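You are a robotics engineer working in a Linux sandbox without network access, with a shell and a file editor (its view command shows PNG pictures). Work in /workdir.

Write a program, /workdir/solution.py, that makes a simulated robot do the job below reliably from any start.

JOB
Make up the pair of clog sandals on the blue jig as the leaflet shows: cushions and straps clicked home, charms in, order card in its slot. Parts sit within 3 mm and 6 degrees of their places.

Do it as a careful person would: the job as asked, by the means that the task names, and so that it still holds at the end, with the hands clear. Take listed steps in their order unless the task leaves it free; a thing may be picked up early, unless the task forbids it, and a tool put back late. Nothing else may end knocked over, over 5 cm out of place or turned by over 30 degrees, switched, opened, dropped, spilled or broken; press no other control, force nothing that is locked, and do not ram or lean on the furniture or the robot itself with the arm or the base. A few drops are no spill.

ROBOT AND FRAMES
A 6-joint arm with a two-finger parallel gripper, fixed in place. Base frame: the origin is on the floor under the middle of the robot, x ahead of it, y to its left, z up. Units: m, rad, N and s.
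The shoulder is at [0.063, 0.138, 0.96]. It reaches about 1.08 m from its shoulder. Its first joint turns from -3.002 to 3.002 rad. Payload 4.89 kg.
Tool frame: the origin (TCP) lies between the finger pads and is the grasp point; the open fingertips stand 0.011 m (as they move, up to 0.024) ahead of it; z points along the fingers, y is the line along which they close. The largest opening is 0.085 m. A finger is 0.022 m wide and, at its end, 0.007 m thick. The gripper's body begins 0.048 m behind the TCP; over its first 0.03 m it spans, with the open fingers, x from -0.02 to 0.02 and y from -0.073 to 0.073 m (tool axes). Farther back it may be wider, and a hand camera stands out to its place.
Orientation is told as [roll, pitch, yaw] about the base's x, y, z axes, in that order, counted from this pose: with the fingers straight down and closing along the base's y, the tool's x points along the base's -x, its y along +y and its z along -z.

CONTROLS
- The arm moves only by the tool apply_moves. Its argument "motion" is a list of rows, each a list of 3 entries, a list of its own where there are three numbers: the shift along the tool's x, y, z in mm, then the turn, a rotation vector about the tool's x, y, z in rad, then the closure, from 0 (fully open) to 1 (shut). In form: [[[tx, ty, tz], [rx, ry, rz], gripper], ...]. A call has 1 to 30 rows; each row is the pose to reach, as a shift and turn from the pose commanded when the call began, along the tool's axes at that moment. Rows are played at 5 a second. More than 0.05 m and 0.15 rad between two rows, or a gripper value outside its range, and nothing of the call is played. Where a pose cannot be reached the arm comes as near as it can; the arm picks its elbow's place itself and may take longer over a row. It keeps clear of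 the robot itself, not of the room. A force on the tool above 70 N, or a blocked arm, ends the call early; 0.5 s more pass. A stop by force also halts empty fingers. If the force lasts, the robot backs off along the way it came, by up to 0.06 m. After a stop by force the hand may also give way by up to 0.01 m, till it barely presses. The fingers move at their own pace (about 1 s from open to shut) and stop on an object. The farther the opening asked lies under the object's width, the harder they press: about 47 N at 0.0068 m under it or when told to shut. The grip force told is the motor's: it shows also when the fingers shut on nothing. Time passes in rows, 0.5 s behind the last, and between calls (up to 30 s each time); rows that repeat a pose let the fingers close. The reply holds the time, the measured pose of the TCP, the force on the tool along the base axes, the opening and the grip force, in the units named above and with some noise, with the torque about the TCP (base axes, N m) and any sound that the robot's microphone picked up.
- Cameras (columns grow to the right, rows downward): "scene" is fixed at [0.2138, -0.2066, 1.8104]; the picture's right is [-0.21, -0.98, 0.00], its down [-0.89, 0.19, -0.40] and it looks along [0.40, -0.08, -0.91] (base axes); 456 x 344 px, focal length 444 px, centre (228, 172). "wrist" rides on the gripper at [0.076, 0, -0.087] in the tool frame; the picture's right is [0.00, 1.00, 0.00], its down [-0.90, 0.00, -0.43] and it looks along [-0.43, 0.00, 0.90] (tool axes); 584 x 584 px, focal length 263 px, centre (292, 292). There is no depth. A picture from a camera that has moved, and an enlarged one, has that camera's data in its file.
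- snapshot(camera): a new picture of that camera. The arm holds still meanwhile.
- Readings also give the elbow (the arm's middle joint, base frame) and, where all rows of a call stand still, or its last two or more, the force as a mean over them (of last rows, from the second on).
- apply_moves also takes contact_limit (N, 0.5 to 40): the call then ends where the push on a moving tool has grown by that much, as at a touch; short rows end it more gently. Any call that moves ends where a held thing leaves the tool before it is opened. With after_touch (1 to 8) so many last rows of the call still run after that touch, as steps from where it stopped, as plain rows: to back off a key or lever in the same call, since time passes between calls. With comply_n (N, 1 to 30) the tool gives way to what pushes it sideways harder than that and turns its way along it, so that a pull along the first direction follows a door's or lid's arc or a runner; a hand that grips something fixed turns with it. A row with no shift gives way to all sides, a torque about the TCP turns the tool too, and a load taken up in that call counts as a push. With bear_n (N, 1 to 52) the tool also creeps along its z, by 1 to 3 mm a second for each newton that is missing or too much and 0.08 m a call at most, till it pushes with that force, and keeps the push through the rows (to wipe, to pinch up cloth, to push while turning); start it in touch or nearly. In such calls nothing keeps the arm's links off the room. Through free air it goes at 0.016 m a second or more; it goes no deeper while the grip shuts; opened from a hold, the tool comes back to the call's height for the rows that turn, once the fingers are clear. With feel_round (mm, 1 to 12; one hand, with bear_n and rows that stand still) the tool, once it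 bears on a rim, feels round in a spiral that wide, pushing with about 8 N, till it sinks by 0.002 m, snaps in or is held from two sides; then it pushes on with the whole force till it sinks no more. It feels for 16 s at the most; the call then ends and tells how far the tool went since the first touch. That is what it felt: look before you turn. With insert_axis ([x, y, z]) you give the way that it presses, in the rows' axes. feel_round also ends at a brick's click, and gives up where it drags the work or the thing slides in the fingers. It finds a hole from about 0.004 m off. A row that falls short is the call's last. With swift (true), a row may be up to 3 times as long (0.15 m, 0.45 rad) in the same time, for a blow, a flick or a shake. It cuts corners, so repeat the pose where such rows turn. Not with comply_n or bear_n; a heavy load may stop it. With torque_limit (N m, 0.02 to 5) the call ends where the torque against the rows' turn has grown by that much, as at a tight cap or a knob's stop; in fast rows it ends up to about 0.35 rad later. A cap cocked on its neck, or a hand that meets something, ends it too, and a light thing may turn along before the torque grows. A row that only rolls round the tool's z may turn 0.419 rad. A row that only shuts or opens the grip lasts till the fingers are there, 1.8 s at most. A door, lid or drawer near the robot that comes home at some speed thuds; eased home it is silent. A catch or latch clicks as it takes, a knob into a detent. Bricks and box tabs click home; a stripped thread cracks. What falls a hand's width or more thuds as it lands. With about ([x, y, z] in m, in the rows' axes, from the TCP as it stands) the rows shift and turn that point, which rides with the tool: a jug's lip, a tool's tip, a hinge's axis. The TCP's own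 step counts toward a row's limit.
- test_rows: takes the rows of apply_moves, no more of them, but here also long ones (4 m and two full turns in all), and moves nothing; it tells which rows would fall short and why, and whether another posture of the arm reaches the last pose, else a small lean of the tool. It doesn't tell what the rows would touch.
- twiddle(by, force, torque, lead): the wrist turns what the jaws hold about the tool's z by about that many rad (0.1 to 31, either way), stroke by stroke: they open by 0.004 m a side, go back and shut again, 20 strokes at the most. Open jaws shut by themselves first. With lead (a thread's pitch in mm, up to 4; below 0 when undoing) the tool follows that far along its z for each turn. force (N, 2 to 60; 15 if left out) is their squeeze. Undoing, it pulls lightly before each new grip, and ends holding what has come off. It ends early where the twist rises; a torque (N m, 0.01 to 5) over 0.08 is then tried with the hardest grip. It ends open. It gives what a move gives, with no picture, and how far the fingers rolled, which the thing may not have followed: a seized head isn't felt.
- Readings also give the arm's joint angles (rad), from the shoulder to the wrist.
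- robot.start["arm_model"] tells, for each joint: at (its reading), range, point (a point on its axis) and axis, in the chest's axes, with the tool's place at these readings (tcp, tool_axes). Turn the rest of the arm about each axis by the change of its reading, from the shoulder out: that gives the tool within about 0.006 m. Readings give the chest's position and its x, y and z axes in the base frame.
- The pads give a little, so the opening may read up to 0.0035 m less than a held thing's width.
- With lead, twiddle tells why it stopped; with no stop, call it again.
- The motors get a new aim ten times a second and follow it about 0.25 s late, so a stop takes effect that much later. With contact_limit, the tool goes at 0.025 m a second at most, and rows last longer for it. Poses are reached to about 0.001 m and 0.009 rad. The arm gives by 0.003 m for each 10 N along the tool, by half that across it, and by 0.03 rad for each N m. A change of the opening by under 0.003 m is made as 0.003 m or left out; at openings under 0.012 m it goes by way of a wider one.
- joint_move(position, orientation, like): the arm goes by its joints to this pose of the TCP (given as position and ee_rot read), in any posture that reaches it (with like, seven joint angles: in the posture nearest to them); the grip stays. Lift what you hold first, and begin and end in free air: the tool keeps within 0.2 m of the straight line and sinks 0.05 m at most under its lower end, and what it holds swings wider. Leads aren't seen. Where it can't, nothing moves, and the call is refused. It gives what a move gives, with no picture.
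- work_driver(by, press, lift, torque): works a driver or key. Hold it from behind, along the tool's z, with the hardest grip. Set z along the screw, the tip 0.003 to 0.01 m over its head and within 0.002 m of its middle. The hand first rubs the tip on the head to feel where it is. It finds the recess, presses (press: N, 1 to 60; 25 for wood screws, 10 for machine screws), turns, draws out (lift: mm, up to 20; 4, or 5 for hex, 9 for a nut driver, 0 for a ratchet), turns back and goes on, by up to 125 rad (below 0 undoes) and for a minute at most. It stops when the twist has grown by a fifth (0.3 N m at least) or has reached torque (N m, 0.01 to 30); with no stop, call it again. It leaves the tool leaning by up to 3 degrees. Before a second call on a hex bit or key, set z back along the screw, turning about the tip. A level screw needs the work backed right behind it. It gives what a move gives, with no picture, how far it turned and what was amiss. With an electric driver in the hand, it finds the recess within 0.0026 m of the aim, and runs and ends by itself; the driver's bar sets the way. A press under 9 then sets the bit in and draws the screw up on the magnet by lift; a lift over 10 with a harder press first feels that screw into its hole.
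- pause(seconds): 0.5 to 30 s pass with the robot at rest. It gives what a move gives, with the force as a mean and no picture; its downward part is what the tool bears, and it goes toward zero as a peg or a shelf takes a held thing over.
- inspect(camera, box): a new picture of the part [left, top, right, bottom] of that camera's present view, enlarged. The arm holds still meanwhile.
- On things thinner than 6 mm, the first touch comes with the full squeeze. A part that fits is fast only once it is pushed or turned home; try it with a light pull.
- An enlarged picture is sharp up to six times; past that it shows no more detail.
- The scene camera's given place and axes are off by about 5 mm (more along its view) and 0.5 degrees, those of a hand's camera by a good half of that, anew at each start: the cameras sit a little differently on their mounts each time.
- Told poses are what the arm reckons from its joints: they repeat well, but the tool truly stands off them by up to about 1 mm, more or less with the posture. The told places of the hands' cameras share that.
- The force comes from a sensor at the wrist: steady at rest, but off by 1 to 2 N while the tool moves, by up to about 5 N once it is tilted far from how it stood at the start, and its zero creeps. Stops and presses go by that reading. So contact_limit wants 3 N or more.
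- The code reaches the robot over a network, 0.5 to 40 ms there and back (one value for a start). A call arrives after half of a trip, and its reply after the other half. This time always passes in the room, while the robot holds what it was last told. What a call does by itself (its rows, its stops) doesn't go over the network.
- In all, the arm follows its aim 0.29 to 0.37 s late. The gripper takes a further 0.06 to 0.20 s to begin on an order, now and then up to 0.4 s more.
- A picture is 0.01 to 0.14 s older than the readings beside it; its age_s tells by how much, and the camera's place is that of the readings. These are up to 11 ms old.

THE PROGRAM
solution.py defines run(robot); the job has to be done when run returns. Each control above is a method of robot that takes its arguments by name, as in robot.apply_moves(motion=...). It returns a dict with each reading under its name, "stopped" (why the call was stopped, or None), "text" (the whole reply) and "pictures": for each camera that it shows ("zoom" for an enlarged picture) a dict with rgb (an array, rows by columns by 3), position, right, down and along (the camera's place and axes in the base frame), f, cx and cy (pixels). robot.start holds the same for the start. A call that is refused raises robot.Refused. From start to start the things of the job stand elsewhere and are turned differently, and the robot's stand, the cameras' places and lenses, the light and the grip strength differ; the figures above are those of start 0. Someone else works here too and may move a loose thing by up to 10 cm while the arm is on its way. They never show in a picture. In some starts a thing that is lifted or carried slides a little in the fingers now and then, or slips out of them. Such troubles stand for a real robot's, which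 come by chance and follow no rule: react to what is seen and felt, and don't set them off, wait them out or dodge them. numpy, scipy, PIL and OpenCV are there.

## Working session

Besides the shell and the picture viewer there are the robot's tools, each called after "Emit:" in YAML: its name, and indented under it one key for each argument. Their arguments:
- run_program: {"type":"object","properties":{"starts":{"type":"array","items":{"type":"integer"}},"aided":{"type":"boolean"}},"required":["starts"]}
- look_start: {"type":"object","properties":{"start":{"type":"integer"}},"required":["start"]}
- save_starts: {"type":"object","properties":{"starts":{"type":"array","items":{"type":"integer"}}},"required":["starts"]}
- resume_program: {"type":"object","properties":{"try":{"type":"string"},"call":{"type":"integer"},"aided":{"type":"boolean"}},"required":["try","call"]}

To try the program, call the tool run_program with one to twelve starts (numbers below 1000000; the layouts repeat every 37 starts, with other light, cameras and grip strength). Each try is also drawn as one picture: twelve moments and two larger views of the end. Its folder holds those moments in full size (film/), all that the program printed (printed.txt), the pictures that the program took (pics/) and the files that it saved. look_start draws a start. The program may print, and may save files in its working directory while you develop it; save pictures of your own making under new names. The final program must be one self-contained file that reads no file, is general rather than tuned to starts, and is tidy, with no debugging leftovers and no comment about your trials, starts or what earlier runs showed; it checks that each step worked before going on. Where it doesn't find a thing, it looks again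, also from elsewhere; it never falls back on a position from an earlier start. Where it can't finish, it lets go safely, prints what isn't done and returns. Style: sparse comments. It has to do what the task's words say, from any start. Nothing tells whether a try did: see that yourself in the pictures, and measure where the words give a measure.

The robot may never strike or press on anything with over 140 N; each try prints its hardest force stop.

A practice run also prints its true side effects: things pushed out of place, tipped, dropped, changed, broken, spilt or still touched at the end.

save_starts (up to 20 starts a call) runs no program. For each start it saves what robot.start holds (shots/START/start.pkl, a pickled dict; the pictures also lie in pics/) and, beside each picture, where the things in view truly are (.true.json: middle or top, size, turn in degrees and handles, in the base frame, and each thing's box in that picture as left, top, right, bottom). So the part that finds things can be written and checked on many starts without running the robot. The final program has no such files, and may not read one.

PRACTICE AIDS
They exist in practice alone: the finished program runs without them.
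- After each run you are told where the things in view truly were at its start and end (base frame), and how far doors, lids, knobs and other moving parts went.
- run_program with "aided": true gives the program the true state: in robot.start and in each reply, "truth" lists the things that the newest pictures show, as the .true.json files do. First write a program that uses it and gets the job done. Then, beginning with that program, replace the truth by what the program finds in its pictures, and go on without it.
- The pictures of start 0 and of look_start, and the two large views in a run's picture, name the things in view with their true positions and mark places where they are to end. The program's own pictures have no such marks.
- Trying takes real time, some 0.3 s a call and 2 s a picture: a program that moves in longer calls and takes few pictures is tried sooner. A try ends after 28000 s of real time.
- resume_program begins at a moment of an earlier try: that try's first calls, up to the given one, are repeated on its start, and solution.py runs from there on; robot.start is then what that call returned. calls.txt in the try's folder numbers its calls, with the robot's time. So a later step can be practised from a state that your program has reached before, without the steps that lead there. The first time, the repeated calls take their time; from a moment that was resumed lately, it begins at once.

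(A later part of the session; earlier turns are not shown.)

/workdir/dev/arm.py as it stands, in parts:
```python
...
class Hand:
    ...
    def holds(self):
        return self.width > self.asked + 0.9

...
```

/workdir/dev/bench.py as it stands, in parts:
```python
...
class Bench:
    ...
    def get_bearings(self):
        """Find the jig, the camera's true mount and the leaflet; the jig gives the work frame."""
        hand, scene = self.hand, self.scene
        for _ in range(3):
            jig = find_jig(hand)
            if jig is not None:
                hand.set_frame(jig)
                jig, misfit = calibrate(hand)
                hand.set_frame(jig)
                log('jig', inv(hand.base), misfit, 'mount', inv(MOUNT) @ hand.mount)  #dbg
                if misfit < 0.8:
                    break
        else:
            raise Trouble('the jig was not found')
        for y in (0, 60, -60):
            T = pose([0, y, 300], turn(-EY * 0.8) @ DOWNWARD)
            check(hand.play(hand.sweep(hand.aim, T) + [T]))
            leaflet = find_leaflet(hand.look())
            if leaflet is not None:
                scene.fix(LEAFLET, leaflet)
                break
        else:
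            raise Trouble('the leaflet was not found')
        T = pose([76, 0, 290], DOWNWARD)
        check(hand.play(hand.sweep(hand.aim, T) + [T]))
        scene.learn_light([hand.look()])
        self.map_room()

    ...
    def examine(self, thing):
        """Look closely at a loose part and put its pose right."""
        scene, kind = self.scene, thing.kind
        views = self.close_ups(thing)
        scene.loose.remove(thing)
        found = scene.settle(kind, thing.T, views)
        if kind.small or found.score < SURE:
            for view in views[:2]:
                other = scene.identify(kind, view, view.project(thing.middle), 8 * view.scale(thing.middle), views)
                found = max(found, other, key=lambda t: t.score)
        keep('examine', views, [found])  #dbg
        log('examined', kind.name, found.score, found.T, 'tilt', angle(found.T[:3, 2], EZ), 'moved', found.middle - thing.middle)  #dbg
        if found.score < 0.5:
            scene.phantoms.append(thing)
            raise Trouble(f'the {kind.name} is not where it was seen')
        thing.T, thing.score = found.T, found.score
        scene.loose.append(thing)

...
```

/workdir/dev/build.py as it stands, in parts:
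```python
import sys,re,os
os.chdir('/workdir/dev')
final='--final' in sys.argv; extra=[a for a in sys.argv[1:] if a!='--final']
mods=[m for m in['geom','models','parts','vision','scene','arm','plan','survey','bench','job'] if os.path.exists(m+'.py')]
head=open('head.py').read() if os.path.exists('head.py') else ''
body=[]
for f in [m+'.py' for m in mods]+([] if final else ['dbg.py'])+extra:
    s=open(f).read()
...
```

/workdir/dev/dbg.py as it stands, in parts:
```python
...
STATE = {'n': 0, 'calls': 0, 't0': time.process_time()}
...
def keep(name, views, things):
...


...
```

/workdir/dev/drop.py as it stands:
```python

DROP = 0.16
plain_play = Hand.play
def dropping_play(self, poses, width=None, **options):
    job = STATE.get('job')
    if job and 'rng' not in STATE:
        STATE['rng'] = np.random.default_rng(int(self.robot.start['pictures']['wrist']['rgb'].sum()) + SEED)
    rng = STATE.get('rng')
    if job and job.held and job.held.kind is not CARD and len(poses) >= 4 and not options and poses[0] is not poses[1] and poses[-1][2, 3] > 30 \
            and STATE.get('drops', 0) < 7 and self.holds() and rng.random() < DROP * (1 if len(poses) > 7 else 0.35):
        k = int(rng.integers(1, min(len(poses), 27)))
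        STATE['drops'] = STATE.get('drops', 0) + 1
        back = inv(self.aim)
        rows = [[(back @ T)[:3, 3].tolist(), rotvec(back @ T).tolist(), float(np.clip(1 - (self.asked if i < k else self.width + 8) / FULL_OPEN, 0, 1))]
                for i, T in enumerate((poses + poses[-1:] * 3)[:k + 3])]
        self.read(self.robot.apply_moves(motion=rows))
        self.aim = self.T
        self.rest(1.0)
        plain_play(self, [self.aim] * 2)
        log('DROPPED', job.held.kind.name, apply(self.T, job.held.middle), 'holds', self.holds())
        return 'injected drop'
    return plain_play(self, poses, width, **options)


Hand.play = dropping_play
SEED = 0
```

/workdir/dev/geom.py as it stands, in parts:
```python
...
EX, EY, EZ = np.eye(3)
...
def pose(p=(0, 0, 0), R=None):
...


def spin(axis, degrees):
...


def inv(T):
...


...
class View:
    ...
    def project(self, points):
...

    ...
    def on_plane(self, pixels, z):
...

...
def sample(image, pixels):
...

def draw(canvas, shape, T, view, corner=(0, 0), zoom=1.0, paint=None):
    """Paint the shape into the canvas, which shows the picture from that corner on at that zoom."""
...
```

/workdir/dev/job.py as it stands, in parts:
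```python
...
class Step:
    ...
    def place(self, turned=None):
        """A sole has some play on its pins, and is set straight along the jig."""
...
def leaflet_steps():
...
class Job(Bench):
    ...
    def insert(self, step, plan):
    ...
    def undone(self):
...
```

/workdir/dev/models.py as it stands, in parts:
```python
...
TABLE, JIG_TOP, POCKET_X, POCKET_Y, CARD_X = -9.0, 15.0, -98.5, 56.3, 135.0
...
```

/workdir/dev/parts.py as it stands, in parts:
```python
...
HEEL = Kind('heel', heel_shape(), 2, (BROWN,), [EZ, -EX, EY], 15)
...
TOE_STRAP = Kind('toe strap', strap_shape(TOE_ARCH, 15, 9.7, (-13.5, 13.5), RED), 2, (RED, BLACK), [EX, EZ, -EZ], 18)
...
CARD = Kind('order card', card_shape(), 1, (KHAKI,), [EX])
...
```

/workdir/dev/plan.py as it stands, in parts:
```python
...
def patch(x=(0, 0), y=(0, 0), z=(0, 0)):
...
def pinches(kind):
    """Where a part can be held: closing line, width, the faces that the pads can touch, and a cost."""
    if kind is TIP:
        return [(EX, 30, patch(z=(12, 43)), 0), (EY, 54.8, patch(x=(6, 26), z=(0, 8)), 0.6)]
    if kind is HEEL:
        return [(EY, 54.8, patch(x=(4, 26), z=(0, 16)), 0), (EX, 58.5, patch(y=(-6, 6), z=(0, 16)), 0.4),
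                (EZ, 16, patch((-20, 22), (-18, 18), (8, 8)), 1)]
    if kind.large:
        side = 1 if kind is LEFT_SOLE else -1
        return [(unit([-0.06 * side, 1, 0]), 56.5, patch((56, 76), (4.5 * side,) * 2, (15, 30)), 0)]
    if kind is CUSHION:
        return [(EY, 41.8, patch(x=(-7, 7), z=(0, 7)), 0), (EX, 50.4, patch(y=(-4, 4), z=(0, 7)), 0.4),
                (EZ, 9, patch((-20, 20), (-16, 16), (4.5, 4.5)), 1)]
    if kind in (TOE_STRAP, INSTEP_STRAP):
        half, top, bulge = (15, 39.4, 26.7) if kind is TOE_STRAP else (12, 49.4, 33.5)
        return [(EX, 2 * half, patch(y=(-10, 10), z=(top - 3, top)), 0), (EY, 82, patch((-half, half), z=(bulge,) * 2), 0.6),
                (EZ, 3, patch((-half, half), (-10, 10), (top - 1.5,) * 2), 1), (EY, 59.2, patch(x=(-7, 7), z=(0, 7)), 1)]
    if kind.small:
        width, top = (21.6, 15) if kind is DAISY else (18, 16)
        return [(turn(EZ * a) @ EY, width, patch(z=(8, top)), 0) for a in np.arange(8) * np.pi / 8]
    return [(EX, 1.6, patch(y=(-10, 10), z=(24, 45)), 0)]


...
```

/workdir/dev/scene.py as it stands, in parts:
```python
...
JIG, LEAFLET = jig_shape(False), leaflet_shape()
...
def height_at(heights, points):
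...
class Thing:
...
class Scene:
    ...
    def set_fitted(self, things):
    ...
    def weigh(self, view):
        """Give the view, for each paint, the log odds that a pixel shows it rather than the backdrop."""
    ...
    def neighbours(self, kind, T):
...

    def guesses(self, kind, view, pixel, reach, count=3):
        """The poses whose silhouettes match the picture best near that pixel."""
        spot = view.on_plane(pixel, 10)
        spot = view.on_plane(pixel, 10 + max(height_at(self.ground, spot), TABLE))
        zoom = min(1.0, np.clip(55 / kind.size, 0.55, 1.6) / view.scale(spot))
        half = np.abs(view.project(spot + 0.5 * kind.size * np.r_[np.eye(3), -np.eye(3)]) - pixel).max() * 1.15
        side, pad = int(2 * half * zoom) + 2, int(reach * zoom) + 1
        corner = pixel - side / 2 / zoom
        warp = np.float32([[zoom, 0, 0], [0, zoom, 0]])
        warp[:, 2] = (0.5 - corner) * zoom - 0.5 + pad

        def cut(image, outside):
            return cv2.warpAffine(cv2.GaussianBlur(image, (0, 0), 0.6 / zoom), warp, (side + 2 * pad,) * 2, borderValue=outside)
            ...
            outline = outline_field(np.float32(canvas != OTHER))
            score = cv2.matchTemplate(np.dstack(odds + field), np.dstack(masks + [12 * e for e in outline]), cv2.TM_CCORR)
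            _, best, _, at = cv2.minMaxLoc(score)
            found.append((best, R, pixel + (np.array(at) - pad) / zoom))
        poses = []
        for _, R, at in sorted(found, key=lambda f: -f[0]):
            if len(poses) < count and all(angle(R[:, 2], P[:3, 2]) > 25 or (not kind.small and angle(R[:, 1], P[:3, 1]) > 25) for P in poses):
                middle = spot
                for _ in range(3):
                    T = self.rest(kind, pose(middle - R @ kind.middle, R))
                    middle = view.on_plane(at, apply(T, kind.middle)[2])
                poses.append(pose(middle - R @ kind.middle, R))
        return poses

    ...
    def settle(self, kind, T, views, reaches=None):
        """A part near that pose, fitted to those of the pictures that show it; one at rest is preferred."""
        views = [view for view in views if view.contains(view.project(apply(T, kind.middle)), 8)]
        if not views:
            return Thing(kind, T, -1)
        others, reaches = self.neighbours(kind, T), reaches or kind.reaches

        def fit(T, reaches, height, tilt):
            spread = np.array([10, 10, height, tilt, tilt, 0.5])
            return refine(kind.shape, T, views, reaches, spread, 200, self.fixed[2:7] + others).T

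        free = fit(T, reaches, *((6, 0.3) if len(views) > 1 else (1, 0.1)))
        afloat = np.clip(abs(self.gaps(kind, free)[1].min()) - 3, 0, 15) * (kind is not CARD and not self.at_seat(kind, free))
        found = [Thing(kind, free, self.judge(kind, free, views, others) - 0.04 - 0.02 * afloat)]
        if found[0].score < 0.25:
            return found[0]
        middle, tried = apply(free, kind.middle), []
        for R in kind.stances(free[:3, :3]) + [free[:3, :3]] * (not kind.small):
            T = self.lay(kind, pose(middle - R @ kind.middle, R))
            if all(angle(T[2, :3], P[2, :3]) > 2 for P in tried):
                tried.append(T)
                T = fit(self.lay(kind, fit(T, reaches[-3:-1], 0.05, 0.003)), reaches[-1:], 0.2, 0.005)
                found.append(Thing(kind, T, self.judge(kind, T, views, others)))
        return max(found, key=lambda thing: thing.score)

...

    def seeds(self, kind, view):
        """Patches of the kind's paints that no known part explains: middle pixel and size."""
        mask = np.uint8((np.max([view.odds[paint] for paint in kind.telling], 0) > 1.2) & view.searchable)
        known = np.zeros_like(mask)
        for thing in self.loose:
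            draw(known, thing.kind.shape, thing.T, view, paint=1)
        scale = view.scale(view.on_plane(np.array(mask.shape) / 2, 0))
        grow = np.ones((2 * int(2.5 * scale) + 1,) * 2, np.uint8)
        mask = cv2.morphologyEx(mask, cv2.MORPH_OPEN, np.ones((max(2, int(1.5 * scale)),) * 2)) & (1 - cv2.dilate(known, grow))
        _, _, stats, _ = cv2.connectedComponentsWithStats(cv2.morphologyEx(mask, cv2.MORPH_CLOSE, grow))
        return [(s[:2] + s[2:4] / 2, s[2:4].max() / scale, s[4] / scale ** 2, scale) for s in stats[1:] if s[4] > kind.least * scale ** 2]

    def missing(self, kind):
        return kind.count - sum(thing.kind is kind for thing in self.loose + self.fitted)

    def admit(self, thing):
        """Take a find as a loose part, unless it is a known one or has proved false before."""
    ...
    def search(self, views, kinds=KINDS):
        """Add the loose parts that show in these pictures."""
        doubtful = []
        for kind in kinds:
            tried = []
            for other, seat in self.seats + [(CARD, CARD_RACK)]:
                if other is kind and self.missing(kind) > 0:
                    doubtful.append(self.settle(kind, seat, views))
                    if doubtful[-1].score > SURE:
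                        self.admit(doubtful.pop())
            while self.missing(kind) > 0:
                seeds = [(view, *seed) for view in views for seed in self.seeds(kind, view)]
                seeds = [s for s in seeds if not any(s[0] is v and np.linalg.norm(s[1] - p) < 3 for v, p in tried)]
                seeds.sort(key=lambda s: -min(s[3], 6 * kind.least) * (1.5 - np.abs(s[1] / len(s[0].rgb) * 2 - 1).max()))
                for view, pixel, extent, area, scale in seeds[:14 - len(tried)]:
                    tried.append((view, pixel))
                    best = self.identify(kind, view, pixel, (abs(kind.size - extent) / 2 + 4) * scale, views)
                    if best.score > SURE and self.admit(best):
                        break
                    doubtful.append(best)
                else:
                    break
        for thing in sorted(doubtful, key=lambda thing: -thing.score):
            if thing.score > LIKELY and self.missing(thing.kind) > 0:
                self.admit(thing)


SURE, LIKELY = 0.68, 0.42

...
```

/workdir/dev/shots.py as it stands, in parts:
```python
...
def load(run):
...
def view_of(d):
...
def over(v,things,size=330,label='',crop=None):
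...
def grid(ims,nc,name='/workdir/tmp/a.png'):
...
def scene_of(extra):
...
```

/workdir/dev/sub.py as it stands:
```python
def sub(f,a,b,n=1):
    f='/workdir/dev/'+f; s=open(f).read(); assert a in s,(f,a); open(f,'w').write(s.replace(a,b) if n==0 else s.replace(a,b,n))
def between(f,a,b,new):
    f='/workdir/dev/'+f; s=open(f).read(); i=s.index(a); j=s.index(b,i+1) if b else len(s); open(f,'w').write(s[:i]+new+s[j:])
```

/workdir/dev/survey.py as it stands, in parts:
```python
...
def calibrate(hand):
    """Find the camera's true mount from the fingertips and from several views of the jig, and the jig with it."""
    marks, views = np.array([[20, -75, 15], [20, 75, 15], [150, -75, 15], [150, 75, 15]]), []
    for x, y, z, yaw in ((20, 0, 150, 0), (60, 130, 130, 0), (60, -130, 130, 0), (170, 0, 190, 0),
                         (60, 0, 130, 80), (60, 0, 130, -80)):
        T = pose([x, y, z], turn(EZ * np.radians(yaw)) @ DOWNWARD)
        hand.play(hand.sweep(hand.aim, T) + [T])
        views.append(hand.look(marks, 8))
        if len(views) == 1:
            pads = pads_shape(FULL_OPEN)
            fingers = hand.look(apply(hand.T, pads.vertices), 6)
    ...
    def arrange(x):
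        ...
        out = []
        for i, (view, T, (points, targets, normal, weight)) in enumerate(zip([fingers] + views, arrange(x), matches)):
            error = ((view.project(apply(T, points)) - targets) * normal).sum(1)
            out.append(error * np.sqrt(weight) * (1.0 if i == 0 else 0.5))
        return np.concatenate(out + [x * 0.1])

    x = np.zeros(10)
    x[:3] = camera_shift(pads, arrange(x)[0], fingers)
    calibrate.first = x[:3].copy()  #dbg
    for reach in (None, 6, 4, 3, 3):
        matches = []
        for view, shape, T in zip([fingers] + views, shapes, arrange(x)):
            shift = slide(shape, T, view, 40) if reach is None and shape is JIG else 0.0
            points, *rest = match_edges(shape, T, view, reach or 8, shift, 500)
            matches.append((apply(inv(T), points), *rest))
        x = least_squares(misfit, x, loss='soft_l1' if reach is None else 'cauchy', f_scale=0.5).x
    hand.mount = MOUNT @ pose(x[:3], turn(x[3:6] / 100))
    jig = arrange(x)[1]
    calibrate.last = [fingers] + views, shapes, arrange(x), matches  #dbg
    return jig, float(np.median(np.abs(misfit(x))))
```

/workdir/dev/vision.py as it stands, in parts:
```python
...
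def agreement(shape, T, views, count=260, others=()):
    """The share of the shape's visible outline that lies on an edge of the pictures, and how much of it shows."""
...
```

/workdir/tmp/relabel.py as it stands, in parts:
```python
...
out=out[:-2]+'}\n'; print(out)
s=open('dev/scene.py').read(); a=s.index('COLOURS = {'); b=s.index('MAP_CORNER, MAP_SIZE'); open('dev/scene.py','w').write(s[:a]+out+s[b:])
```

```bash
cd /workdir/dev; cat > e1.py <<'E'
from sub import *
sub('survey.py','''    calibrate.first = x[:3].copy()  #dbg
''','')
between('survey.py','    jig = arrange(x)[1]',None,'''    grip, jig = arrange(x)[:2]
    return jig, min(agreement(pads, grip, [fingers])[0], agreement(JIG, jig, views)[0] + 0.25)
''')
sub('survey.py','and the jig with it."""','and the jig with it.\n    Returns the jig and how well all fits."""')
sub('bench.py',"        for _ in range(3):\n            jig = find_jig","        for enough in (0.85, 0.8, 0.7):\n            jig = find_jig")
sub('bench.py',"jig, misfit = calibrate","jig, quality = calibrate")
sub('bench.py',"inv(hand.base), misfit,","inv(hand.base), quality,")
sub('bench.py',"if misfit < 0.8:","if quality > enough:")
between('scene.py','    def seeds(','    def missing(','''    def unexplained(self, kind, view):
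        """Where the picture shows the kind's paints though no known part lies there."""
        mask = np.uint8((np.max([view.odds[paint] for paint in kind.telling], 0) > 1.2) & view.searchable)
        known = np.zeros_like(mask)
        for thing in self.loose:
            draw(known, thing.kind.shape, thing.T, view, paint=1)
        scale = view.scale(view.on_plane(np.array(mask.shape) / 2, 0))
        grow = np.ones((2 * int(2.5 * scale) + 1,) * 2, np.uint8)
        mask = cv2.morphologyEx(mask, cv2.MORPH_OPEN, np.ones((max(2, int(1.5 * scale)),) * 2)) & (1 - cv2.dilate(known, grow))
        return cv2.morphologyEx(mask, cv2.MORPH_CLOSE, grow), scale

    def seeds(self, kind, view):
        """The unexplained patches: middle pixel, extent, area and scale."""
        mask, scale = self.unexplained(kind, view)
        stats = cv2.connectedComponentsWithStats(mask)[2]
        return [(s[:2] + s[2:4] / 2, s[2:4].max() / scale, s[4] / scale ** 2, scale) for s in stats[1:] if s[4] > kind.least * scale ** 2]

    def tumbled(self, kind, spot, views):
        """A part that lies near the spot in any way at all, as after a fall. Poses are bred to cover its paint in the pictures."""
        dice, sights = np.random.default_rng(0), []
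        points = dice.permutation(kind.dust)[:150] - kind.middle
        for view in views:
            mask, scale = self.unexplained(kind, view)[0], view.scale(spot)
            pixels = np.argwhere(mask)[:, ::-1] - view.project(spot)
            pixels = pixels[np.linalg.norm(pixels, axis=1) < 0.65 * kind.size * scale]
            if len(pixels) > kind.least * scale ** 2:
                away = cv2.distanceTransform(1 - mask, cv2.DIST_L2, 3) / scale
                sights.append((view, scale, away, np.float32(dice.choice(pixels, 50) / scale)))
        if not sights:
            return Thing(kind, pose(spot), -1)

        def misfit(R, middles):
            spots = points @ R.as_matrix().transpose(0, 2, 1) + middles[:, None]
            gaps = spots[..., 2] - np.maximum(height_at(self.ground, spots), TABLE)
            cost = np.clip(-gaps - 2, 0, 8).mean(1) + 0.15 * np.clip(gaps.min(1) - 2, 0, 20)
            for view, scale, away, paint in sights:
                pixels = view.project(spots)
                flat = np.float32(pixels - view.project(spot)) / np.float32(scale)
                apart = ((flat ** 2).sum(2)[..., None] - 2 * flat @ paint.T).min(1) + (paint ** 2).sum(1)
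                cost += (0.6 * np.minimum(sample(away, pixels), 5).mean(1) + np.sqrt(np.clip(apart, 1, 144)).mean(1)) / len(sights)
            return cost

        R = Rotation.from_quat(dice.normal(size=(4000, 4)))
        middles = spot + dice.normal(size=(4000, 3)) * [4, 4, 8]
        keen = misfit(R, middles).argsort()[:200]
        R, middles = R[keen], middles[keen]
        for reach in np.geomspace(7, 0.8, 16):
            family = np.repeat(np.arange(len(R)), 10)
            steps = dice.normal(size=(len(family), 6)) * reach * (np.arange(len(family)) % 10 > 0)[:, None]
            R, middles = Rotation.from_rotvec(steps[:, 3:] * 2.5 / kind.size) * R[family], middles[family] + steps[:, :3] * 0.7
            cost = misfit(R, middles).reshape(-1, 10)
            keen = (np.arange(len(cost)) * 10 + cost.argmin(1))[cost.min(1).argsort()[:int(0.9 * len(cost))]]
            R, middles = R[keen], middles[keen]
        poses = []
        for turned, middle in zip(R.as_matrix(), middles):
            if len(poses) < 8 and all((turned * T[:3, :3]).sum() < 2.95 for T in poses):
                poses.append(pose(middle - turned @ kind.middle, turned))
        return max((self.settle(kind, T, views) for T in poses), key=lambda thing: thing.score)

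''')
E
python3 e1.py; rm e1.py; cd ../tmp; cat > tum.py <<'E'
import sys,time; sys.path.insert(0,'/workdir/dev')
from shots import *
def built(sc,n):
    steps=leaflet_steps()
    for s in steps[:n]: s.thing=Thing(s.kind,s.place())
    sc.set_fitted([s.thing for s in steps[:n]])
ims=[]
for run,shot,n,kind,spot in [('022_start51',113,8,TOE_STRAP,(-55,-10,40)),('022_start52',74,9,TOE_STRAP,(50,-30,45)),('022_start52',78,9,TOE_STRAP,(50,-30,45)),('022_start52',87,9,TOE_STRAP,(50,-30,45))]:
    e,S=load(run); sc=scene_of(e); built(sc,n)
    views=[sc.weigh(view_of(d)) for d in S[shot][1]]
    t=time.time(); th=sc.tumbled(kind,np.array(spot,float),views); print(time.time()-t,th.score,th.middle.round(1),th.T[2,:3].round(2))
    ims+=[over(v,[(kind,th.T)],400,crop=(th.middle,70)) for v in views]
grid(ims,4)
E
OMP_NUM_THREADS=1 python3 tum.py
```

```text
2.2149152755737305 0.7571070175670468 [-70.   -8.5  57.4] [ 0.28 -0.82 -0.5 ]
2.099344253540039 0.8312948256479296 [ 52.7 -31.3  44.5] [ 0.   -0.4   0.92]
1.8932700157165527 0.8402125501109382 [ 52.8 -31.5  44.4] [ 0.   -0.4   0.92]
2.149186372756958 0.8492782248235127 [ 52.4 -31.5  44.4] [ 0.   -0.4   0.92]
```

View /workdir/tmp/a.png

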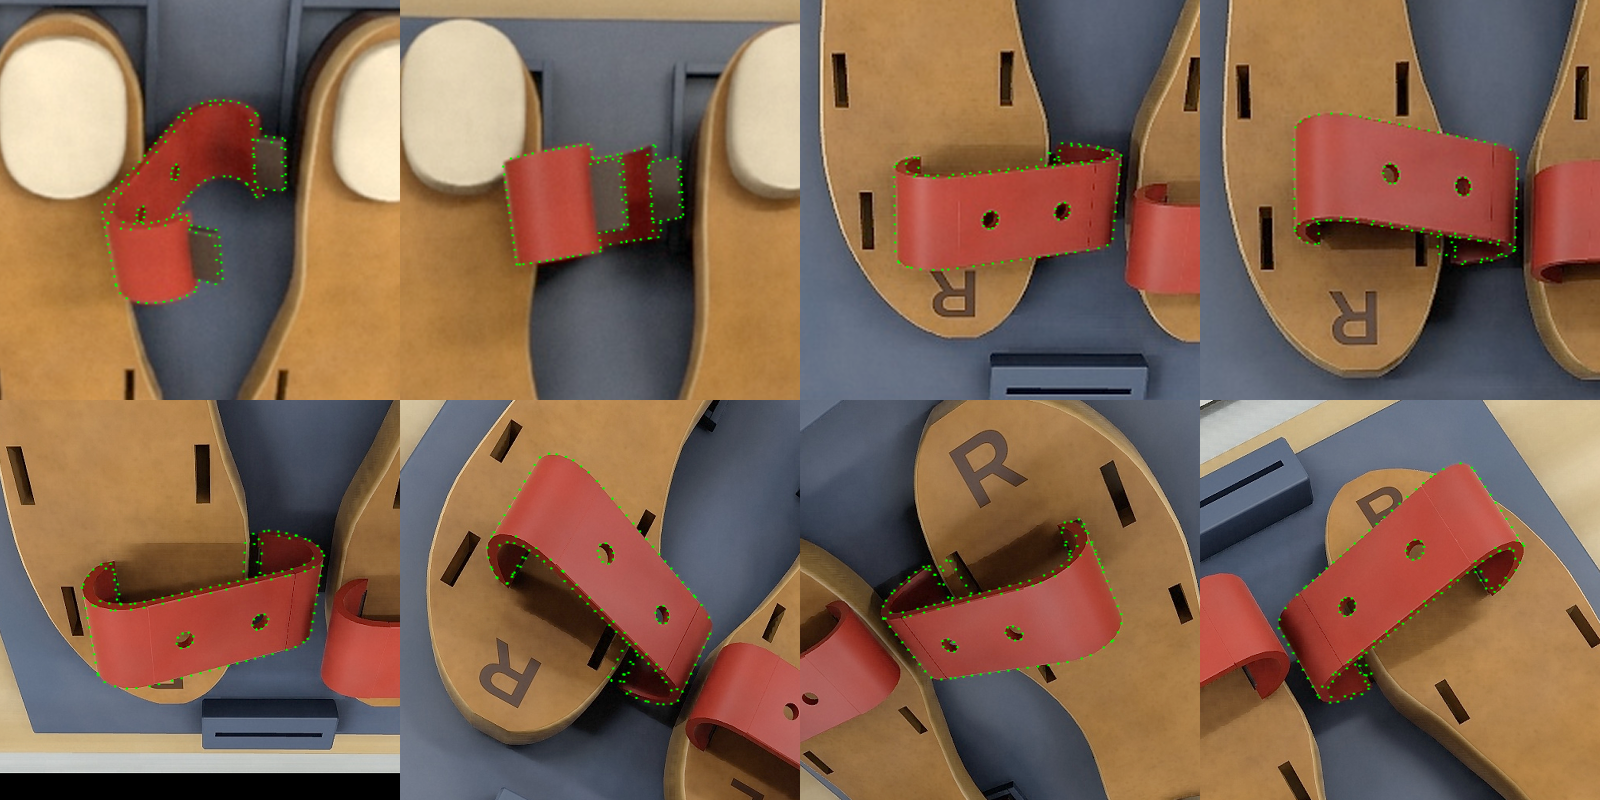

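```bash
cd /workdir/dev; cat > e1.py <<'E'
from sub import *
sub('scene.py','''                    doubtful.append(best)
                else:
                    break
''','''                    doubtful.append(best)
                else:
                    break
            for view, pixel in tried[:3]:
                if self.missing(kind) > 0 and not kind.small:
                    doubtful.append(self.tumbled(kind, self.spot_at(view, pixel, 20), views))
                    if doubtful[-1].score > SURE:
                        self.admit(doubtful.pop())
''')
sub('scene.py','''    def guesses(''','''    def spot_at(self, view, pixel, height):
        """The point that shows at that pixel, if it is that high over what is fixed."""
        return view.on_plane(pixel, height + max(height_at(self.ground, view.on_plane(pixel, height)), TABLE))

    def guesses(''')
sub('scene.py','''        spot = view.on_plane(pixel, 10)
        spot = view.on_plane(pixel, 10 + max(height_at(self.ground, spot), TABLE))
''','''        spot = self.spot_at(view, pixel, 10)
''')
sub('bench.py','''        keep('examine',''','''        if not kind.small and found.score < SURE - 0.05:
            found = max(found, scene.tumbled(kind, thing.middle, views), key=lambda t: t.score)
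        keep('examine',''')
sub('plan.py','''                (EZ, 3, patch((-half, half), (-10, 10), (top - 1.5,) * 2), 1), (EY, 59.2, patch(x=(-7, 7), z=(0, 7)), 1)]''',
'''                (EZ, 3, patch((-half, half), (-10, 10), (top - 1.5,) * 2), 1), (EY, 59.2, patch(x=(-7, 7), z=(0, 7)), 1),
                *((EX, 2 * half, patch(y=(y - 1.5, y + 1.5), z=(bulge - 7, bulge + 7)), 1.5) for y in (-39, 39))]''')
E
python3 e1.py; rm e1.py; cd ..; for d in runs/0{17,18,21,22}_*; do awk -v d=$(basename $d) '/ == /{name=$3" "$4" "$5} /gripped/{g=$3" f"$7} /plan /{p=$3" sl "$13" "$14} /left the tool|slipped out/{print d, name, "|", g, p, $1}' $d/log.txt; done; cat runs/0{17,18,21,22}_*/log.txt | grep -c gripped; cat dev/models.py | sed -n 1,125p
```

```text
017_start0 left cushion 1 | 48.00 f9.50 direct sl 16.52 7.50 c164
017_start0 right instep strap | 24.00 f46.20 direct sl 0.01 0.00 c353
017_start10 left toe strap | 81.70 f47.60 staged sl 0.22 0.00 c246
017_start10 left toe strap | 29.90 f47.70 direct sl 0.19 0.00 c276
017_start3 left toe strap | 81.60 f30.80 staged sl 45.13 45.00 c241
017_start3 left instep strap | 24.00 f30.60 direct sl 14.77 15.00 c331
017_start8 left sole 1 | 58.30 f42.80 direct sl 0.48 0.00 c128
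018_start0 left heel tip | 30.00 f45.90 direct sl 0.06 0.00 c45
018_start0 right heel 1 | 55.90 f38.90 direct sl 0.01 0.00 c149
018_start10 left sole 1 | 58.40 f48.60 direct sl 0.09 0.00 c152
018_start14 left heel 1 | 58.40 f51.00 direct sl 0.04 0.00 c87
021_start39 order card 3 | 1.50 f41.10 direct sl 3.16 0.00 c669
021_start44 left heel 1 | 56.00 f36.40 direct sl 0.00 0.00 c115
021_start44 left daisy 1 | 20.80 f43.90 direct sl 0.01 0.00 c470
021_start45 right stud 1 | 17.90 f29.50 direct sl 40.90 7.50 c542
022_start46 right sole 1 | 58.40 f37.30 direct sl 0.16 0.00 c189
022_start46 left stud 1 | 17.90 f29.30 direct sl 0.01 0.00 c705
022_start56 left stud 1 | 18.00 f32.00 direct sl 7.50 7.50 c692
935
from geom import *

BLACK, BROWN, TAN, CREAM, RED, LEATHER, WHITE, YELLOW, GOLD, STEEL, KHAKI, SHADE, BLUE, PINE, OAK, GREY, FLOOR, OTHER = range(18)

HEEL_SIDE = np.array([(-29.2, 7.2), (-27.3, 11.6), (-24.2, 15.7), (-20.2, 19.1), (-15.1, 22.1), (-9.1, 24.8),
                      (-2, 26.4), (4, 27.0), (29.3, 27.7)])
CUSHION_SIDE = np.array([(25.2, 3.5), (24.2, 8.8), (22.2, 13.3), (19.2, 16.8), (14.2, 19.6), (7, 20.9)])
# Along the right sole: x, the two sides' y, top and bottom.
SOLE_SECTIONS = np.array([
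    (-30.3, -2.3, 2.3, 40, 24), (-28, -10.4, 10.4, 40, 24), (-24, -15.6, 15.6, 40, 24), (-18, -20, 20, 40, 24),
    (-10, -23.8, 23.8, 40, 24), (0, -26, 26, 40, 24), (15, -27.3, 27, 40, 24), (30, -29.1, 27.3, 39.6, 24),
    (45, -30.3, 25.9, 38.1, 23), (60, -31.7, 23.6, 33.1, 17.2), (75, -33.4, 23.4, 26.8, 9.4),
    (90, -35.2, 26.3, 22.4, 3.2), (105, -36.3, 30.6, 22, 0), (120, -37.5, 36.2, 22, 0), (135, -37.9, 39.8, 22, 0),
    (150, -36.3, 40, 22, 0), (165, -32.7, 39.2, 22, 0), (178, -27.2, 36.8, 22, 0), (189, -20.3, 33.1, 22, 0),
    (197, -13, 27.8, 22, 1), (203, -4.3, 22.8, 22, 2), (206.6, 3.6, 15.6, 22, 2)])
TOE_SLOTS, INSTEP_SLOTS = (160.8, 3.5, 10.5), (112.7, -3.3, 8.5)
TOE_ARCH = [(22, 39.4), (28.8, 39.1), (35.4, 36.9), (39.7, 32.3), (41, 26.7), (40.2, 21.4), (37.7, 16.6),
            (34.2, 12.2), (29.2, 8.8)]
INSTEP_ARCH = [(22, 49.4), (28.6, 49.1), (35.1, 46.5), (39.6, 40.7), (41, 33.5), (40.3, 26.6), (38.3, 20.3),
               (35.1, 14.6), (29.8, 9.4)]
TABLE, JIG_TOP, POCKET_X, POCKET_Y, CARD_X = -9.0, 15.0, -98.5, 56.3, 135.0
CARD_RACK = pose([147, -200, 3])


def mirrored(side):
    return np.r_[side * [1, -1], side[::-1]]


def tip_shape():
    shape = Shape().loft([level(mirrored(HEEL_SIDE), z) for z in (0, 8)], BLACK)
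    for x in (-12, 12):
        shape.lathe([(3, 8), (3, 43.3), (1.8, 45)], x, n=14, paint=STEEL)
    return shape.done()


def heel_shape():
    shape = Shape().loft([level(mirrored(HEEL_SIDE), z) for z in (0, 16)], BROWN)
    for x in (-12, 12):
        shape.mark(level(circle(3.52, x), 16)).mark(level(circle(3.52, x), 0), -EZ)
    return shape.done()


def sole_shape(side):
    shape = Shape().loft([[(x, -side * a, low), (x, -side * b, low), (x, -side * b, top), (x, -side * a, top)]
                          for x, a, b, top, low in SOLE_SECTIONS], TAN)
    for x in (-12, 12):
        shape.mark(level(circle(3.4, x), 40))
    for x, y, half in (TOE_SLOTS, INSTEP_SLOTS):
        for y in (-side * y - 28, -side * y + 28):
            shape.mark(level(rectangle(x - half, x + half, y - 2.2, y + 2.2), 22))
    return shape.done()


def cushion_shape(stretch=(1, 1)):
    outline = mirrored(np.r_[CUSHION_SIDE, CUSHION_SIDE[::-1] * [-1, 1]]) * stretch
    shape = Shape().loft([level(outline, z) for z in (0, 7.3)], SHADE)
    return shape.loft([level(outline * k, z) for k, z in ((0.995, 7.3), (0.96, 8.4), (0.9, 9))], CREAM).done()


def strap_shape(arch, half, tab, holes, paint):
    arch = np.array(arch)
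    path = np.r_[arch[::-1] * [-1, 1], arch]
    steps = unit(np.diff(path, axis=0))
    inward = unit(np.r_[steps[:1], steps] + np.r_[steps, steps[-1:]])[:, ::-1] * [1, -1]
    shape = Shape().loft([[(-half, *o), (half, *o), (half, *i), (-half, *i)]
                          for o, i in zip(path, path + 3.05 * inward)], paint)
    for y in (-28, 28):
        shape.box(-tab, tab, y - 1.6, y + 1.6, 0, 10.6, BLACK)
    for y in holes:
        shape.mark(level(circle(2.97, 0, y), arch[0, 1])).mark(level(circle(2.97, 0, y), arch[0, 1] - 3), -EZ)
    return shape.done()


def stem(shape):
    return shape.lathe([(1.6, 0), (2.6, 1.5), (2.6, 8)], n=14, paint=GOLD).done()


def daisy_shape():
    petals = circle(1, n=48) * np.tile([10.8, 10.58, 10.1, 9.38, 10.1, 10.58], 8)[:, None]
    shape = Shape().loft([level(petals * k, z) for k, z in ((1, 8.4), (1, 15.27), (0.869, 16.73))], WHITE)
    return stem(shape.lathe([(4.44, 16.73), (4.02, 18.62), (2.22, 19.53)], n=16, paint=YELLOW))


def stud_shape():
    return stem(Shape().lathe([(9.02, 8), (9.02, 16.1), (6.97, 19.55), (3, 21.1)], n=28, paint=GOLD))


def card_shape():
    return Shape().box(-0.8, 0.8, -25, 25, 0, 45, KHAKI).done()


def jig_shape(pockets):
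    shape = Shape().loft([level(rectangle(i - 149.7, 149.7 - i, i - 119.7, 119.7 - i), z)
                          for i, z in ((0.4, 0), (0, 0.4), (0, 14.3), (0.4, 14.7))], BLUE)
    shape.box(CARD_X - 10.8, CARD_X + 10.8, -31.9, 31.9, 14.7, 28.7, BLUE)
    shape.mark(level(rectangle(CARD_X - 1.4, CARD_X + 1.4, -25.7, 25.7), 28.7))
    shape.mark(level([(25.5, 66.4), (54.7, 66.4), (54.7, 59.9), (30.6, 59.9), (30.6, 44.2), (25.5, 44.2)], 14.7))
    shape.mark(level([(36, -50.3), (25.5, -50.3), (25.5, -44), (54.7, -44), (54.7, -58)], 14.7), closed=False)
    x0, x1 = POCKET_X - 30.1, POCKET_X + 30.1
    for y in (-POCKET_Y, POCKET_Y) if pockets else ():
        for bar in ((x0 - 3.8, x1 + 3.8, y - 32.8, y - 29), (x0 - 3.8, x1 + 3.8, y + 29, y + 32.8),
                    (x0 - 3.8, x0, y - 29, y + 29), (x1, x1 + 3.8, y - 29, y + 29)):
            shape.box(*bar, 14.7, 18.8, BLUE)
    return shape.done()


def bench_shapes():
    """The table, the board and what stands fixed on them, in the jig's frame; last comes the neighbours' place."""
    boxes = [(-209.5, 590, -1100, 475, -30, TABLE, GREY), (-179.5, 179.5, -439.7, 439.7, TABLE, 0, PINE),
             (135, 159, -230, -170, 0, 13.8, OAK)]
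    for side in (-1, 1):
        boxes.append((8.4, 161.8, side * 410 - 13.7, side * 410 + 13.7, 0, 13.8, OAK))
        boxes.append((-125, -111, side * 200 - 20, side * 200 + 20, 0, 24, OAK))
    boxes += [(x - 15, x + 15, y - 15, y + 15, TABLE, 16, OTHER) for x in (121, 184, 247) for y in (-528, -592, -656)]
    return [Shape().box(*box).done() for box in boxes]


def leaflet_shape():
    shape = Shape().loft([[(0, y, TABLE), (0, y, -3), (150, y, 258), (240, y, TABLE)] for y in (-210.5, 210.5)], OTHER)
    face = spin(EY, -60)
    for y in (-201, -100.5, 0, 100.5, 201):
        shape.mark(apply(face, [(7, y, 0), (270, y, 0)]) - 3 * EZ, face[:3, 2], closed=False)
    for x in (7, 95, 183, 270):
        shape.mark(apply(face, [(x, -201, 0), (x, 201, 0)]) - 3 * EZ, face[:3, 2], closed=False)
    return shape.done()
```

```bash
cd /workdir/dev; cat > e1.py <<'E'
from sub import *
sub('scene.py','''        others, reaches = self.neighbours(kind, T), reaches or kind.reaches
''','''        others, reaches = self.neighbours(kind, T), reaches or kind.reaches
        if kind is HEEL and T[2, 2] < 0:
            T = T @ pose(16 * EZ) @ spin(EX, 180)
''')
between('drop.py','    if job and job.held and','        back = inv','''    step = job and job.held and (job.undone() or [None])[0]
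    done = STATE.setdefault('drops', {})
    if step and job.held.kind is not CARD and len(poses) >= 5 and not options and poses[0] is not poses[1] and poses[-1][2, 3] > 30 \\
            and len(poses) < 60 and np.linalg.norm((poses[-1] - self.aim)[:2, 3]) > 40 and self.holds() and rng.random() < (DROP, 0.1, 0)[done.get(step.name, 0)]:
        k = int(rng.integers(1, len(poses)))
        k = max(k, int(rng.integers(1, len(poses))))
        done[step.name] = done.get(step.name, 0) + 1
        if k > 20:
            plain_play(self, poses[:k - 3])
            poses, k = poses[k - 3:], 3
''')
sub('drop.py','DROP = 0.16','DROP = 0.4')
sub('drop.py','SEED = 0','SEED = 1')
E
python3 e1.py; rm e1.py; cat drop.py; cd ..; python3 dev/build.py drop.py; python3 tmp/names.py
```

```text
DROP = 0.4
plain_play = Hand.play


def dropping_play(self, poses, width=None, **options):
    job = STATE.get('job')
    if job and 'rng' not in STATE:
        STATE['rng'] = np.random.default_rng(int(self.robot.start['pictures']['wrist']['rgb'].sum()) + SEED)
    rng = STATE.get('rng')
    step = job and job.held and (job.undone() or [None])[0]
    done = STATE.setdefault('drops', {})
    if step and job.held.kind is not CARD and len(poses) >= 5 and not options and poses[0] is not poses[1] and poses[-1][2, 3] > 30 \
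            and len(poses) < 60 and np.linalg.norm((poses[-1] - self.aim)[:2, 3]) > 40 and self.holds() and rng.random() < (DROP, 0.1, 0)[done.get(step.name, 0)]:
        k = int(rng.integers(1, len(poses)))
        k = max(k, int(rng.integers(1, len(poses))))
        done[step.name] = done.get(step.name, 0) + 1
        if k > 20:
            plain_play(self, poses[:k - 3])
            poses, k = poses[k - 3:], 3
        back = inv(self.aim)
        rows = [[(back @ T)[:3, 3].tolist(), rotvec(back @ T).tolist(), float(np.clip(1 - (self.asked if i < k else self.width + 8) / FULL_OPEN, 0, 1))]
                for i, T in enumerate((poses + poses[-1:] * 3)[:k + 3])]
        self.read(self.robot.apply_moves(motion=rows))
        self.aim = self.T
        self.rest(1.0)
        plain_play(self, [self.aim] * 2)
        log('DROPPED', job.held.kind.name, apply(self.T, job.held.middle), 'holds', self.holds())
        return 'injected drop'
    return plain_play(self, poses, width, **options)


Hand.play = dropping_play
SEED = 1
2295 lines
undefined set()
unused set() set()
```

Emit:
run_program:
  starts: [37,47,48,49,50,53,54,55,74,75,76,78]
  aided: true

```text
start 37: the simulator could not run this start; take another

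start 47: the simulator could not run this start; take another

start 48: the simulator could not run this start; take another

start 49: the simulator could not run this start; take another

start 50: the simulator could not run this start; take another

start 53: the simulator could not run this start; take another

start 54: the simulator could not run this start; take another

start 55: the simulator could not run this start; take another

start 74: the simulator could not run this start; take another

start 75: the simulator could not run this start; take another

start 76: the simulator could not run this start; take another

start 78: the program ran to its end; ended at 940 s after 498 calls; force stops 0; side effects: none; picture: runs/023_start78/film.png
truly, at the start (base frame, m): pinned heel tip middle [0.701, -0.01, 0.771], turned 29.0 degrees; clog heel middle [0.613, -0.061, 0.757], turned -105.0 degrees; left clog sole middle [0.58, -0.162, 0.769], turned -45.0 degrees; daisy charm middle [0.712, -0.305, 0.759], turned -6.0 degrees; stud charm middle [0.781, -0.274, 0.75], turned -121.0 degrees; pinned heel tip middle [0.152, -0.449, 0.771], turned -45.0 degrees; clog heel middle [0.215, -0.512, 0.757], turned -45.0 degrees; right clog sole middle [0.313, -0.452, 0.769], turned -55.0 degrees; daisy charm middle [0.126, -0.546, 0.759], turned 115.0 degrees; daisy charm middle [0.098, -0.47, 0.759], turned 43.0 degrees; stud charm middle [0.07, -0.503, 0.759], turned -54.0 degrees; order card middle [0.421, -0.57, 0.774], turned -135.0 degrees; heel cushion middle [0.607, 0.069, 0.753], turned 80.0 degrees; heel cushion middle [0.116, -0.621, 0.75], turned 120.0 degrees; toe strap middle [0.731, -0.179, 0.764], turned 60.0 degrees; toe strap middle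 [0.275, -0.622, 0.764], turned -104.0 degrees
truly, at the end (base frame, m): pinned heel tip middle [0.429, -0.217, 0.785], turned -45.0 degrees; left clog sole middle [0.492, -0.279, 0.783], turned -45.0 degrees; daisy charm middle [0.712, -0.305, 0.759], turned -6.0 degrees; stud charm middle [0.781, -0.274, 0.75], turned -121.0 degrees; pinned heel tip middle [0.351, -0.295, 0.785], turned -45.0 degrees; clog heel middle [0.351, -0.296, 0.779], turned -45.0 degrees; right clog sole middle [0.413, -0.357, 0.783], turned -45.0 degrees; daisy charm middle [0.126, -0.546, 0.759], turned 115.0 degrees; daisy charm middle [0.098, -0.47, 0.759], turned 43.0 degrees; stud charm middle [0.07, -0.503, 0.759], turned -54.0 degrees; order card middle [0.421, -0.57, 0.774], turned -135.0 degrees; heel cushion middle [0.43, -0.217, 0.808], turned -45.0 degrees; heel cushion middle [0.351, -0.295, 0.808], turned 134.0 degrees; toe strap middle [0.542, -0.332, 0.795], turned 135.0 degrees; toe strap middle [0.304, -0.506, 0.764], turned 174.0 degrees; instep strap middle [0.836, -0.215, 0.759], turned -45.0 degrees
Stopped: row 1 steps farther than a row can; nothing moved
Traceback (most recent call last):
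  File "solution.py", line 2166, in run
    job.assemble()
    ~~~~~~~~~~~~^^
  File "solution.py", line 2142, in assemble
    self.attempt(step)
    ~~~~~~~~~~~~^^^^^^
  File "solution.py", line 2091, in attempt
    return self.set_down(plan.place) if plan.staged else self.insert(step, plan)
                                                         ~~~~~~~~~~~^^^^^^^^^^^^
  File "solution.py", line 1915, in insert
    self.carry(step.place(), step.entry + (14 if attempt else 22))
    ~~~~~~~~~~^^^^^^^^^^^^^^^^^^^^^^^^^^^^^^^^^^^^^^^^^^^^^^^^^^^^
  File "solution.py", line 1808, in carry
    self.travel(T, load=apply(self.held.T, self.held.kind.dust))
    ~~~~~~~~~~~^^^^^^^^^^^^^^^^^^^^^^^^^^^^^^^^^^^^^^^^^^^^^^^^^
  File "solution.py", line 1513, in travel
    check(hand.play(path + [T], width))
          ~~~~~~~~~^^^^^^^^^^^^^^^^^^^
  File "solution.py", line 2285, in dropping_play
    self.read(self.robot.apply_moves(motion=rows))
              ~~~~~~~~~~~~~~~~~~~~~~^^^^^^^^^^^^^
  File "solution.py", line 2214, in call
    r = f(**k)
Refused: row 1 steps farther than a row can; nothing moved
Not done: right toe strap, left instep strap, right instep strap, left daisy 1, left daisy 2, right daisy 1, right daisy 2, left stud, right stud, order card
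```

```bash
cd /workdir; for d in runs/023_*; do echo "$(basename $d): $(ls $d | tr '\n' ' ') | log: $(tail -1 $d/log.txt | cut -c1-100) | text: $(tail -1 $d/text.txt | cut -c1-110)"; ls -la --time-style=full-iso $d/text.txt | awk '{print $7}'; done; free -m; df -h /workdir | tail -1; du -sh runs
```

```text
023_start37: log.txt pics printed.txt solution.py text.txt  | log: c15 jig [636.6 -290.4 748.1]r[-0.0 0.0 -45.0] 0.98 mount [2.9 -0.1 0.8]r[-0.3 0.2 0.0] | text: c35 inspect {'camera': 'wrist', 'box': [133, 0, 440, 307]} 0 1.90 times; it has an f, cx and cy of its own
01:36:14.751122266
023_start47: log.txt pics printed.txt solution.py text.txt  | log: c15 jig [495.0 -290.3 747.5]r[0.0 0.0 -45.0] 0.97 mount [0.4 -2.3 -0.4]r[-0.0 0.2 -0.1] | text: c35 inspect {'camera': 'wrist', 'box': [139, 0, 444, 305]} 0 1.91 times; it has an f, cx and cy of its own
01:36:32.995121487
023_start48: log.txt pics printed.txt solution.py text.txt  | log: c15 jig [565.3 -430.7 748.2]r[-0.0 -0.0 -45.0] 0.97 mount [-1.1 -1.8 -1.8]r[0.2 0.3 -0.1] | text: c35 inspect {'camera': 'wrist', 'box': [142, 0, 446, 304]} 0 1.92 times; it has an f, cx and cy of its own
01:36:52.839120639
023_start49: log.txt pics printed.txt solution.py text.txt  | log: c15 jig [529.4 -254.8 747.5]r[0.0 0.0 -45.0] 0.96 mount [0.6 -3.1 1.1]r[0.1 -0.1 0.2] | text: c35 inspect {'camera': 'wrist', 'box': [140, 0, 443, 303]} 0 1.93 times; it has an f, cx and cy of its own
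01:36:51.999120675
023_start50: log.txt pics printed.txt solution.py text.txt  | log: c15 jig [423.6 -289.6 748.0]r[0.0 0.0 -45.1] 0.96 mount [1.4 -3.0 -0.9]r[-0.2 -0.1 -0.3] | text: c35 inspect {'camera': 'wrist', 'box': [140, 0, 444, 304]} 0 1.92 times; it has an f, cx and cy of its own
01:36:51.383120701
023_start53: log.txt pics printed.txt solution.py text.txt  | log: c15 jig [566.0 -360.0 748.3]r[0.0 -0.0 -44.9] 0.98 mount [-4.3 0.4 -3.9]r[0.1 -0.0 -0.4] | text: c35 inspect {'camera': 'wrist', 'box': [141, 0, 447, 306]} 0 1.91 times; it has an f, cx and cy of its own
01:36:14.743122267
023_start54: log.txt pics printed.txt solution.py text.txt  | log: c15 jig [423.1 -360.8 748.0]r[-0.0 0.0 -45.0] 0.90 mount [-0.2 -2.4 8.1]r[0.0 -0.2 0.3] | text: c35 inspect {'camera': 'wrist', 'box': [141, 0, 445, 304]} 0 1.92 times; it has an f, cx and cy of its own
01:36:28.727121669
023_start55: log.txt pics printed.txt solution.py text.txt  | log: c15 jig [636.0 -290.4 747.9]r[0.0 0.0 -45.0] 0.97 mount [-1.3 -1.9 2.4]r[-0.2 -0.1 0.1] | text: c35 inspect {'camera': 'wrist', 'box': [136, 0, 443, 307]} 0 1.90 times; it has an f, cx and cy of its own
01:36:32.935121489
023_start74: log.txt pics printed.txt solution.py text.txt  | log: c15 jig [637.1 -289.7 748.8]r[0.0 -0.0 -45.0] 0.97 mount [-2.0 2.4 0.2]r[0.3 -0.2 -0.3] | text: c35 inspect {'camera': 'wrist', 'box': [137, 0, 443, 306]} 0 1.91 times; it has an f, cx and cy of its own
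01:36:53.331120618
023_start75: log.txt pics printed.txt solution.py text.txt  | log: c15 jig [494.8 -290.3 748.2]r[0.0 0.0 -44.9] 0.97 mount [-1.2 1.6 7.5]r[-0.4 0.1 -0.3] | text: c35 inspect {'camera': 'wrist', 'box': [142, 0, 450, 308]} 0 1.90 times; it has an f, cx and cy of its own
01:36:13.859122304
023_start76: log.txt pics printed.txt solution.py text.txt  | log: c15 jig [636.7 -290.5 748.8]r[-0.0 -0.0 -45.0] 0.98 mount [-0.2 3.3 8.6]r[0.0 0.3 -0.0] | text: c35 inspect {'camera': 'wrist', 'box': [131, 0, 440, 309]} 0 1.89 times; it has an f, cx and cy of its own
01:36:33.123121481
023_start78: calls.txt film film.png log.txt pics printed.txt shots.pkl solution.py text.txt  | log: c496 cpu 129.06 | text: c496 inspect {'camera': 'wrist', 'box': [166, 81, 421, 336]} 0 2.29 times; it has an f, cx and cy of its own
02:04:30.383049827
               total        used        free      shared  buff/cache   available
Mem:            3984         338        3679          13         181        3646
Swap:              0           0           0
/dev/vda        252G  7.5G   74G  10% /
5.8G	runs
```

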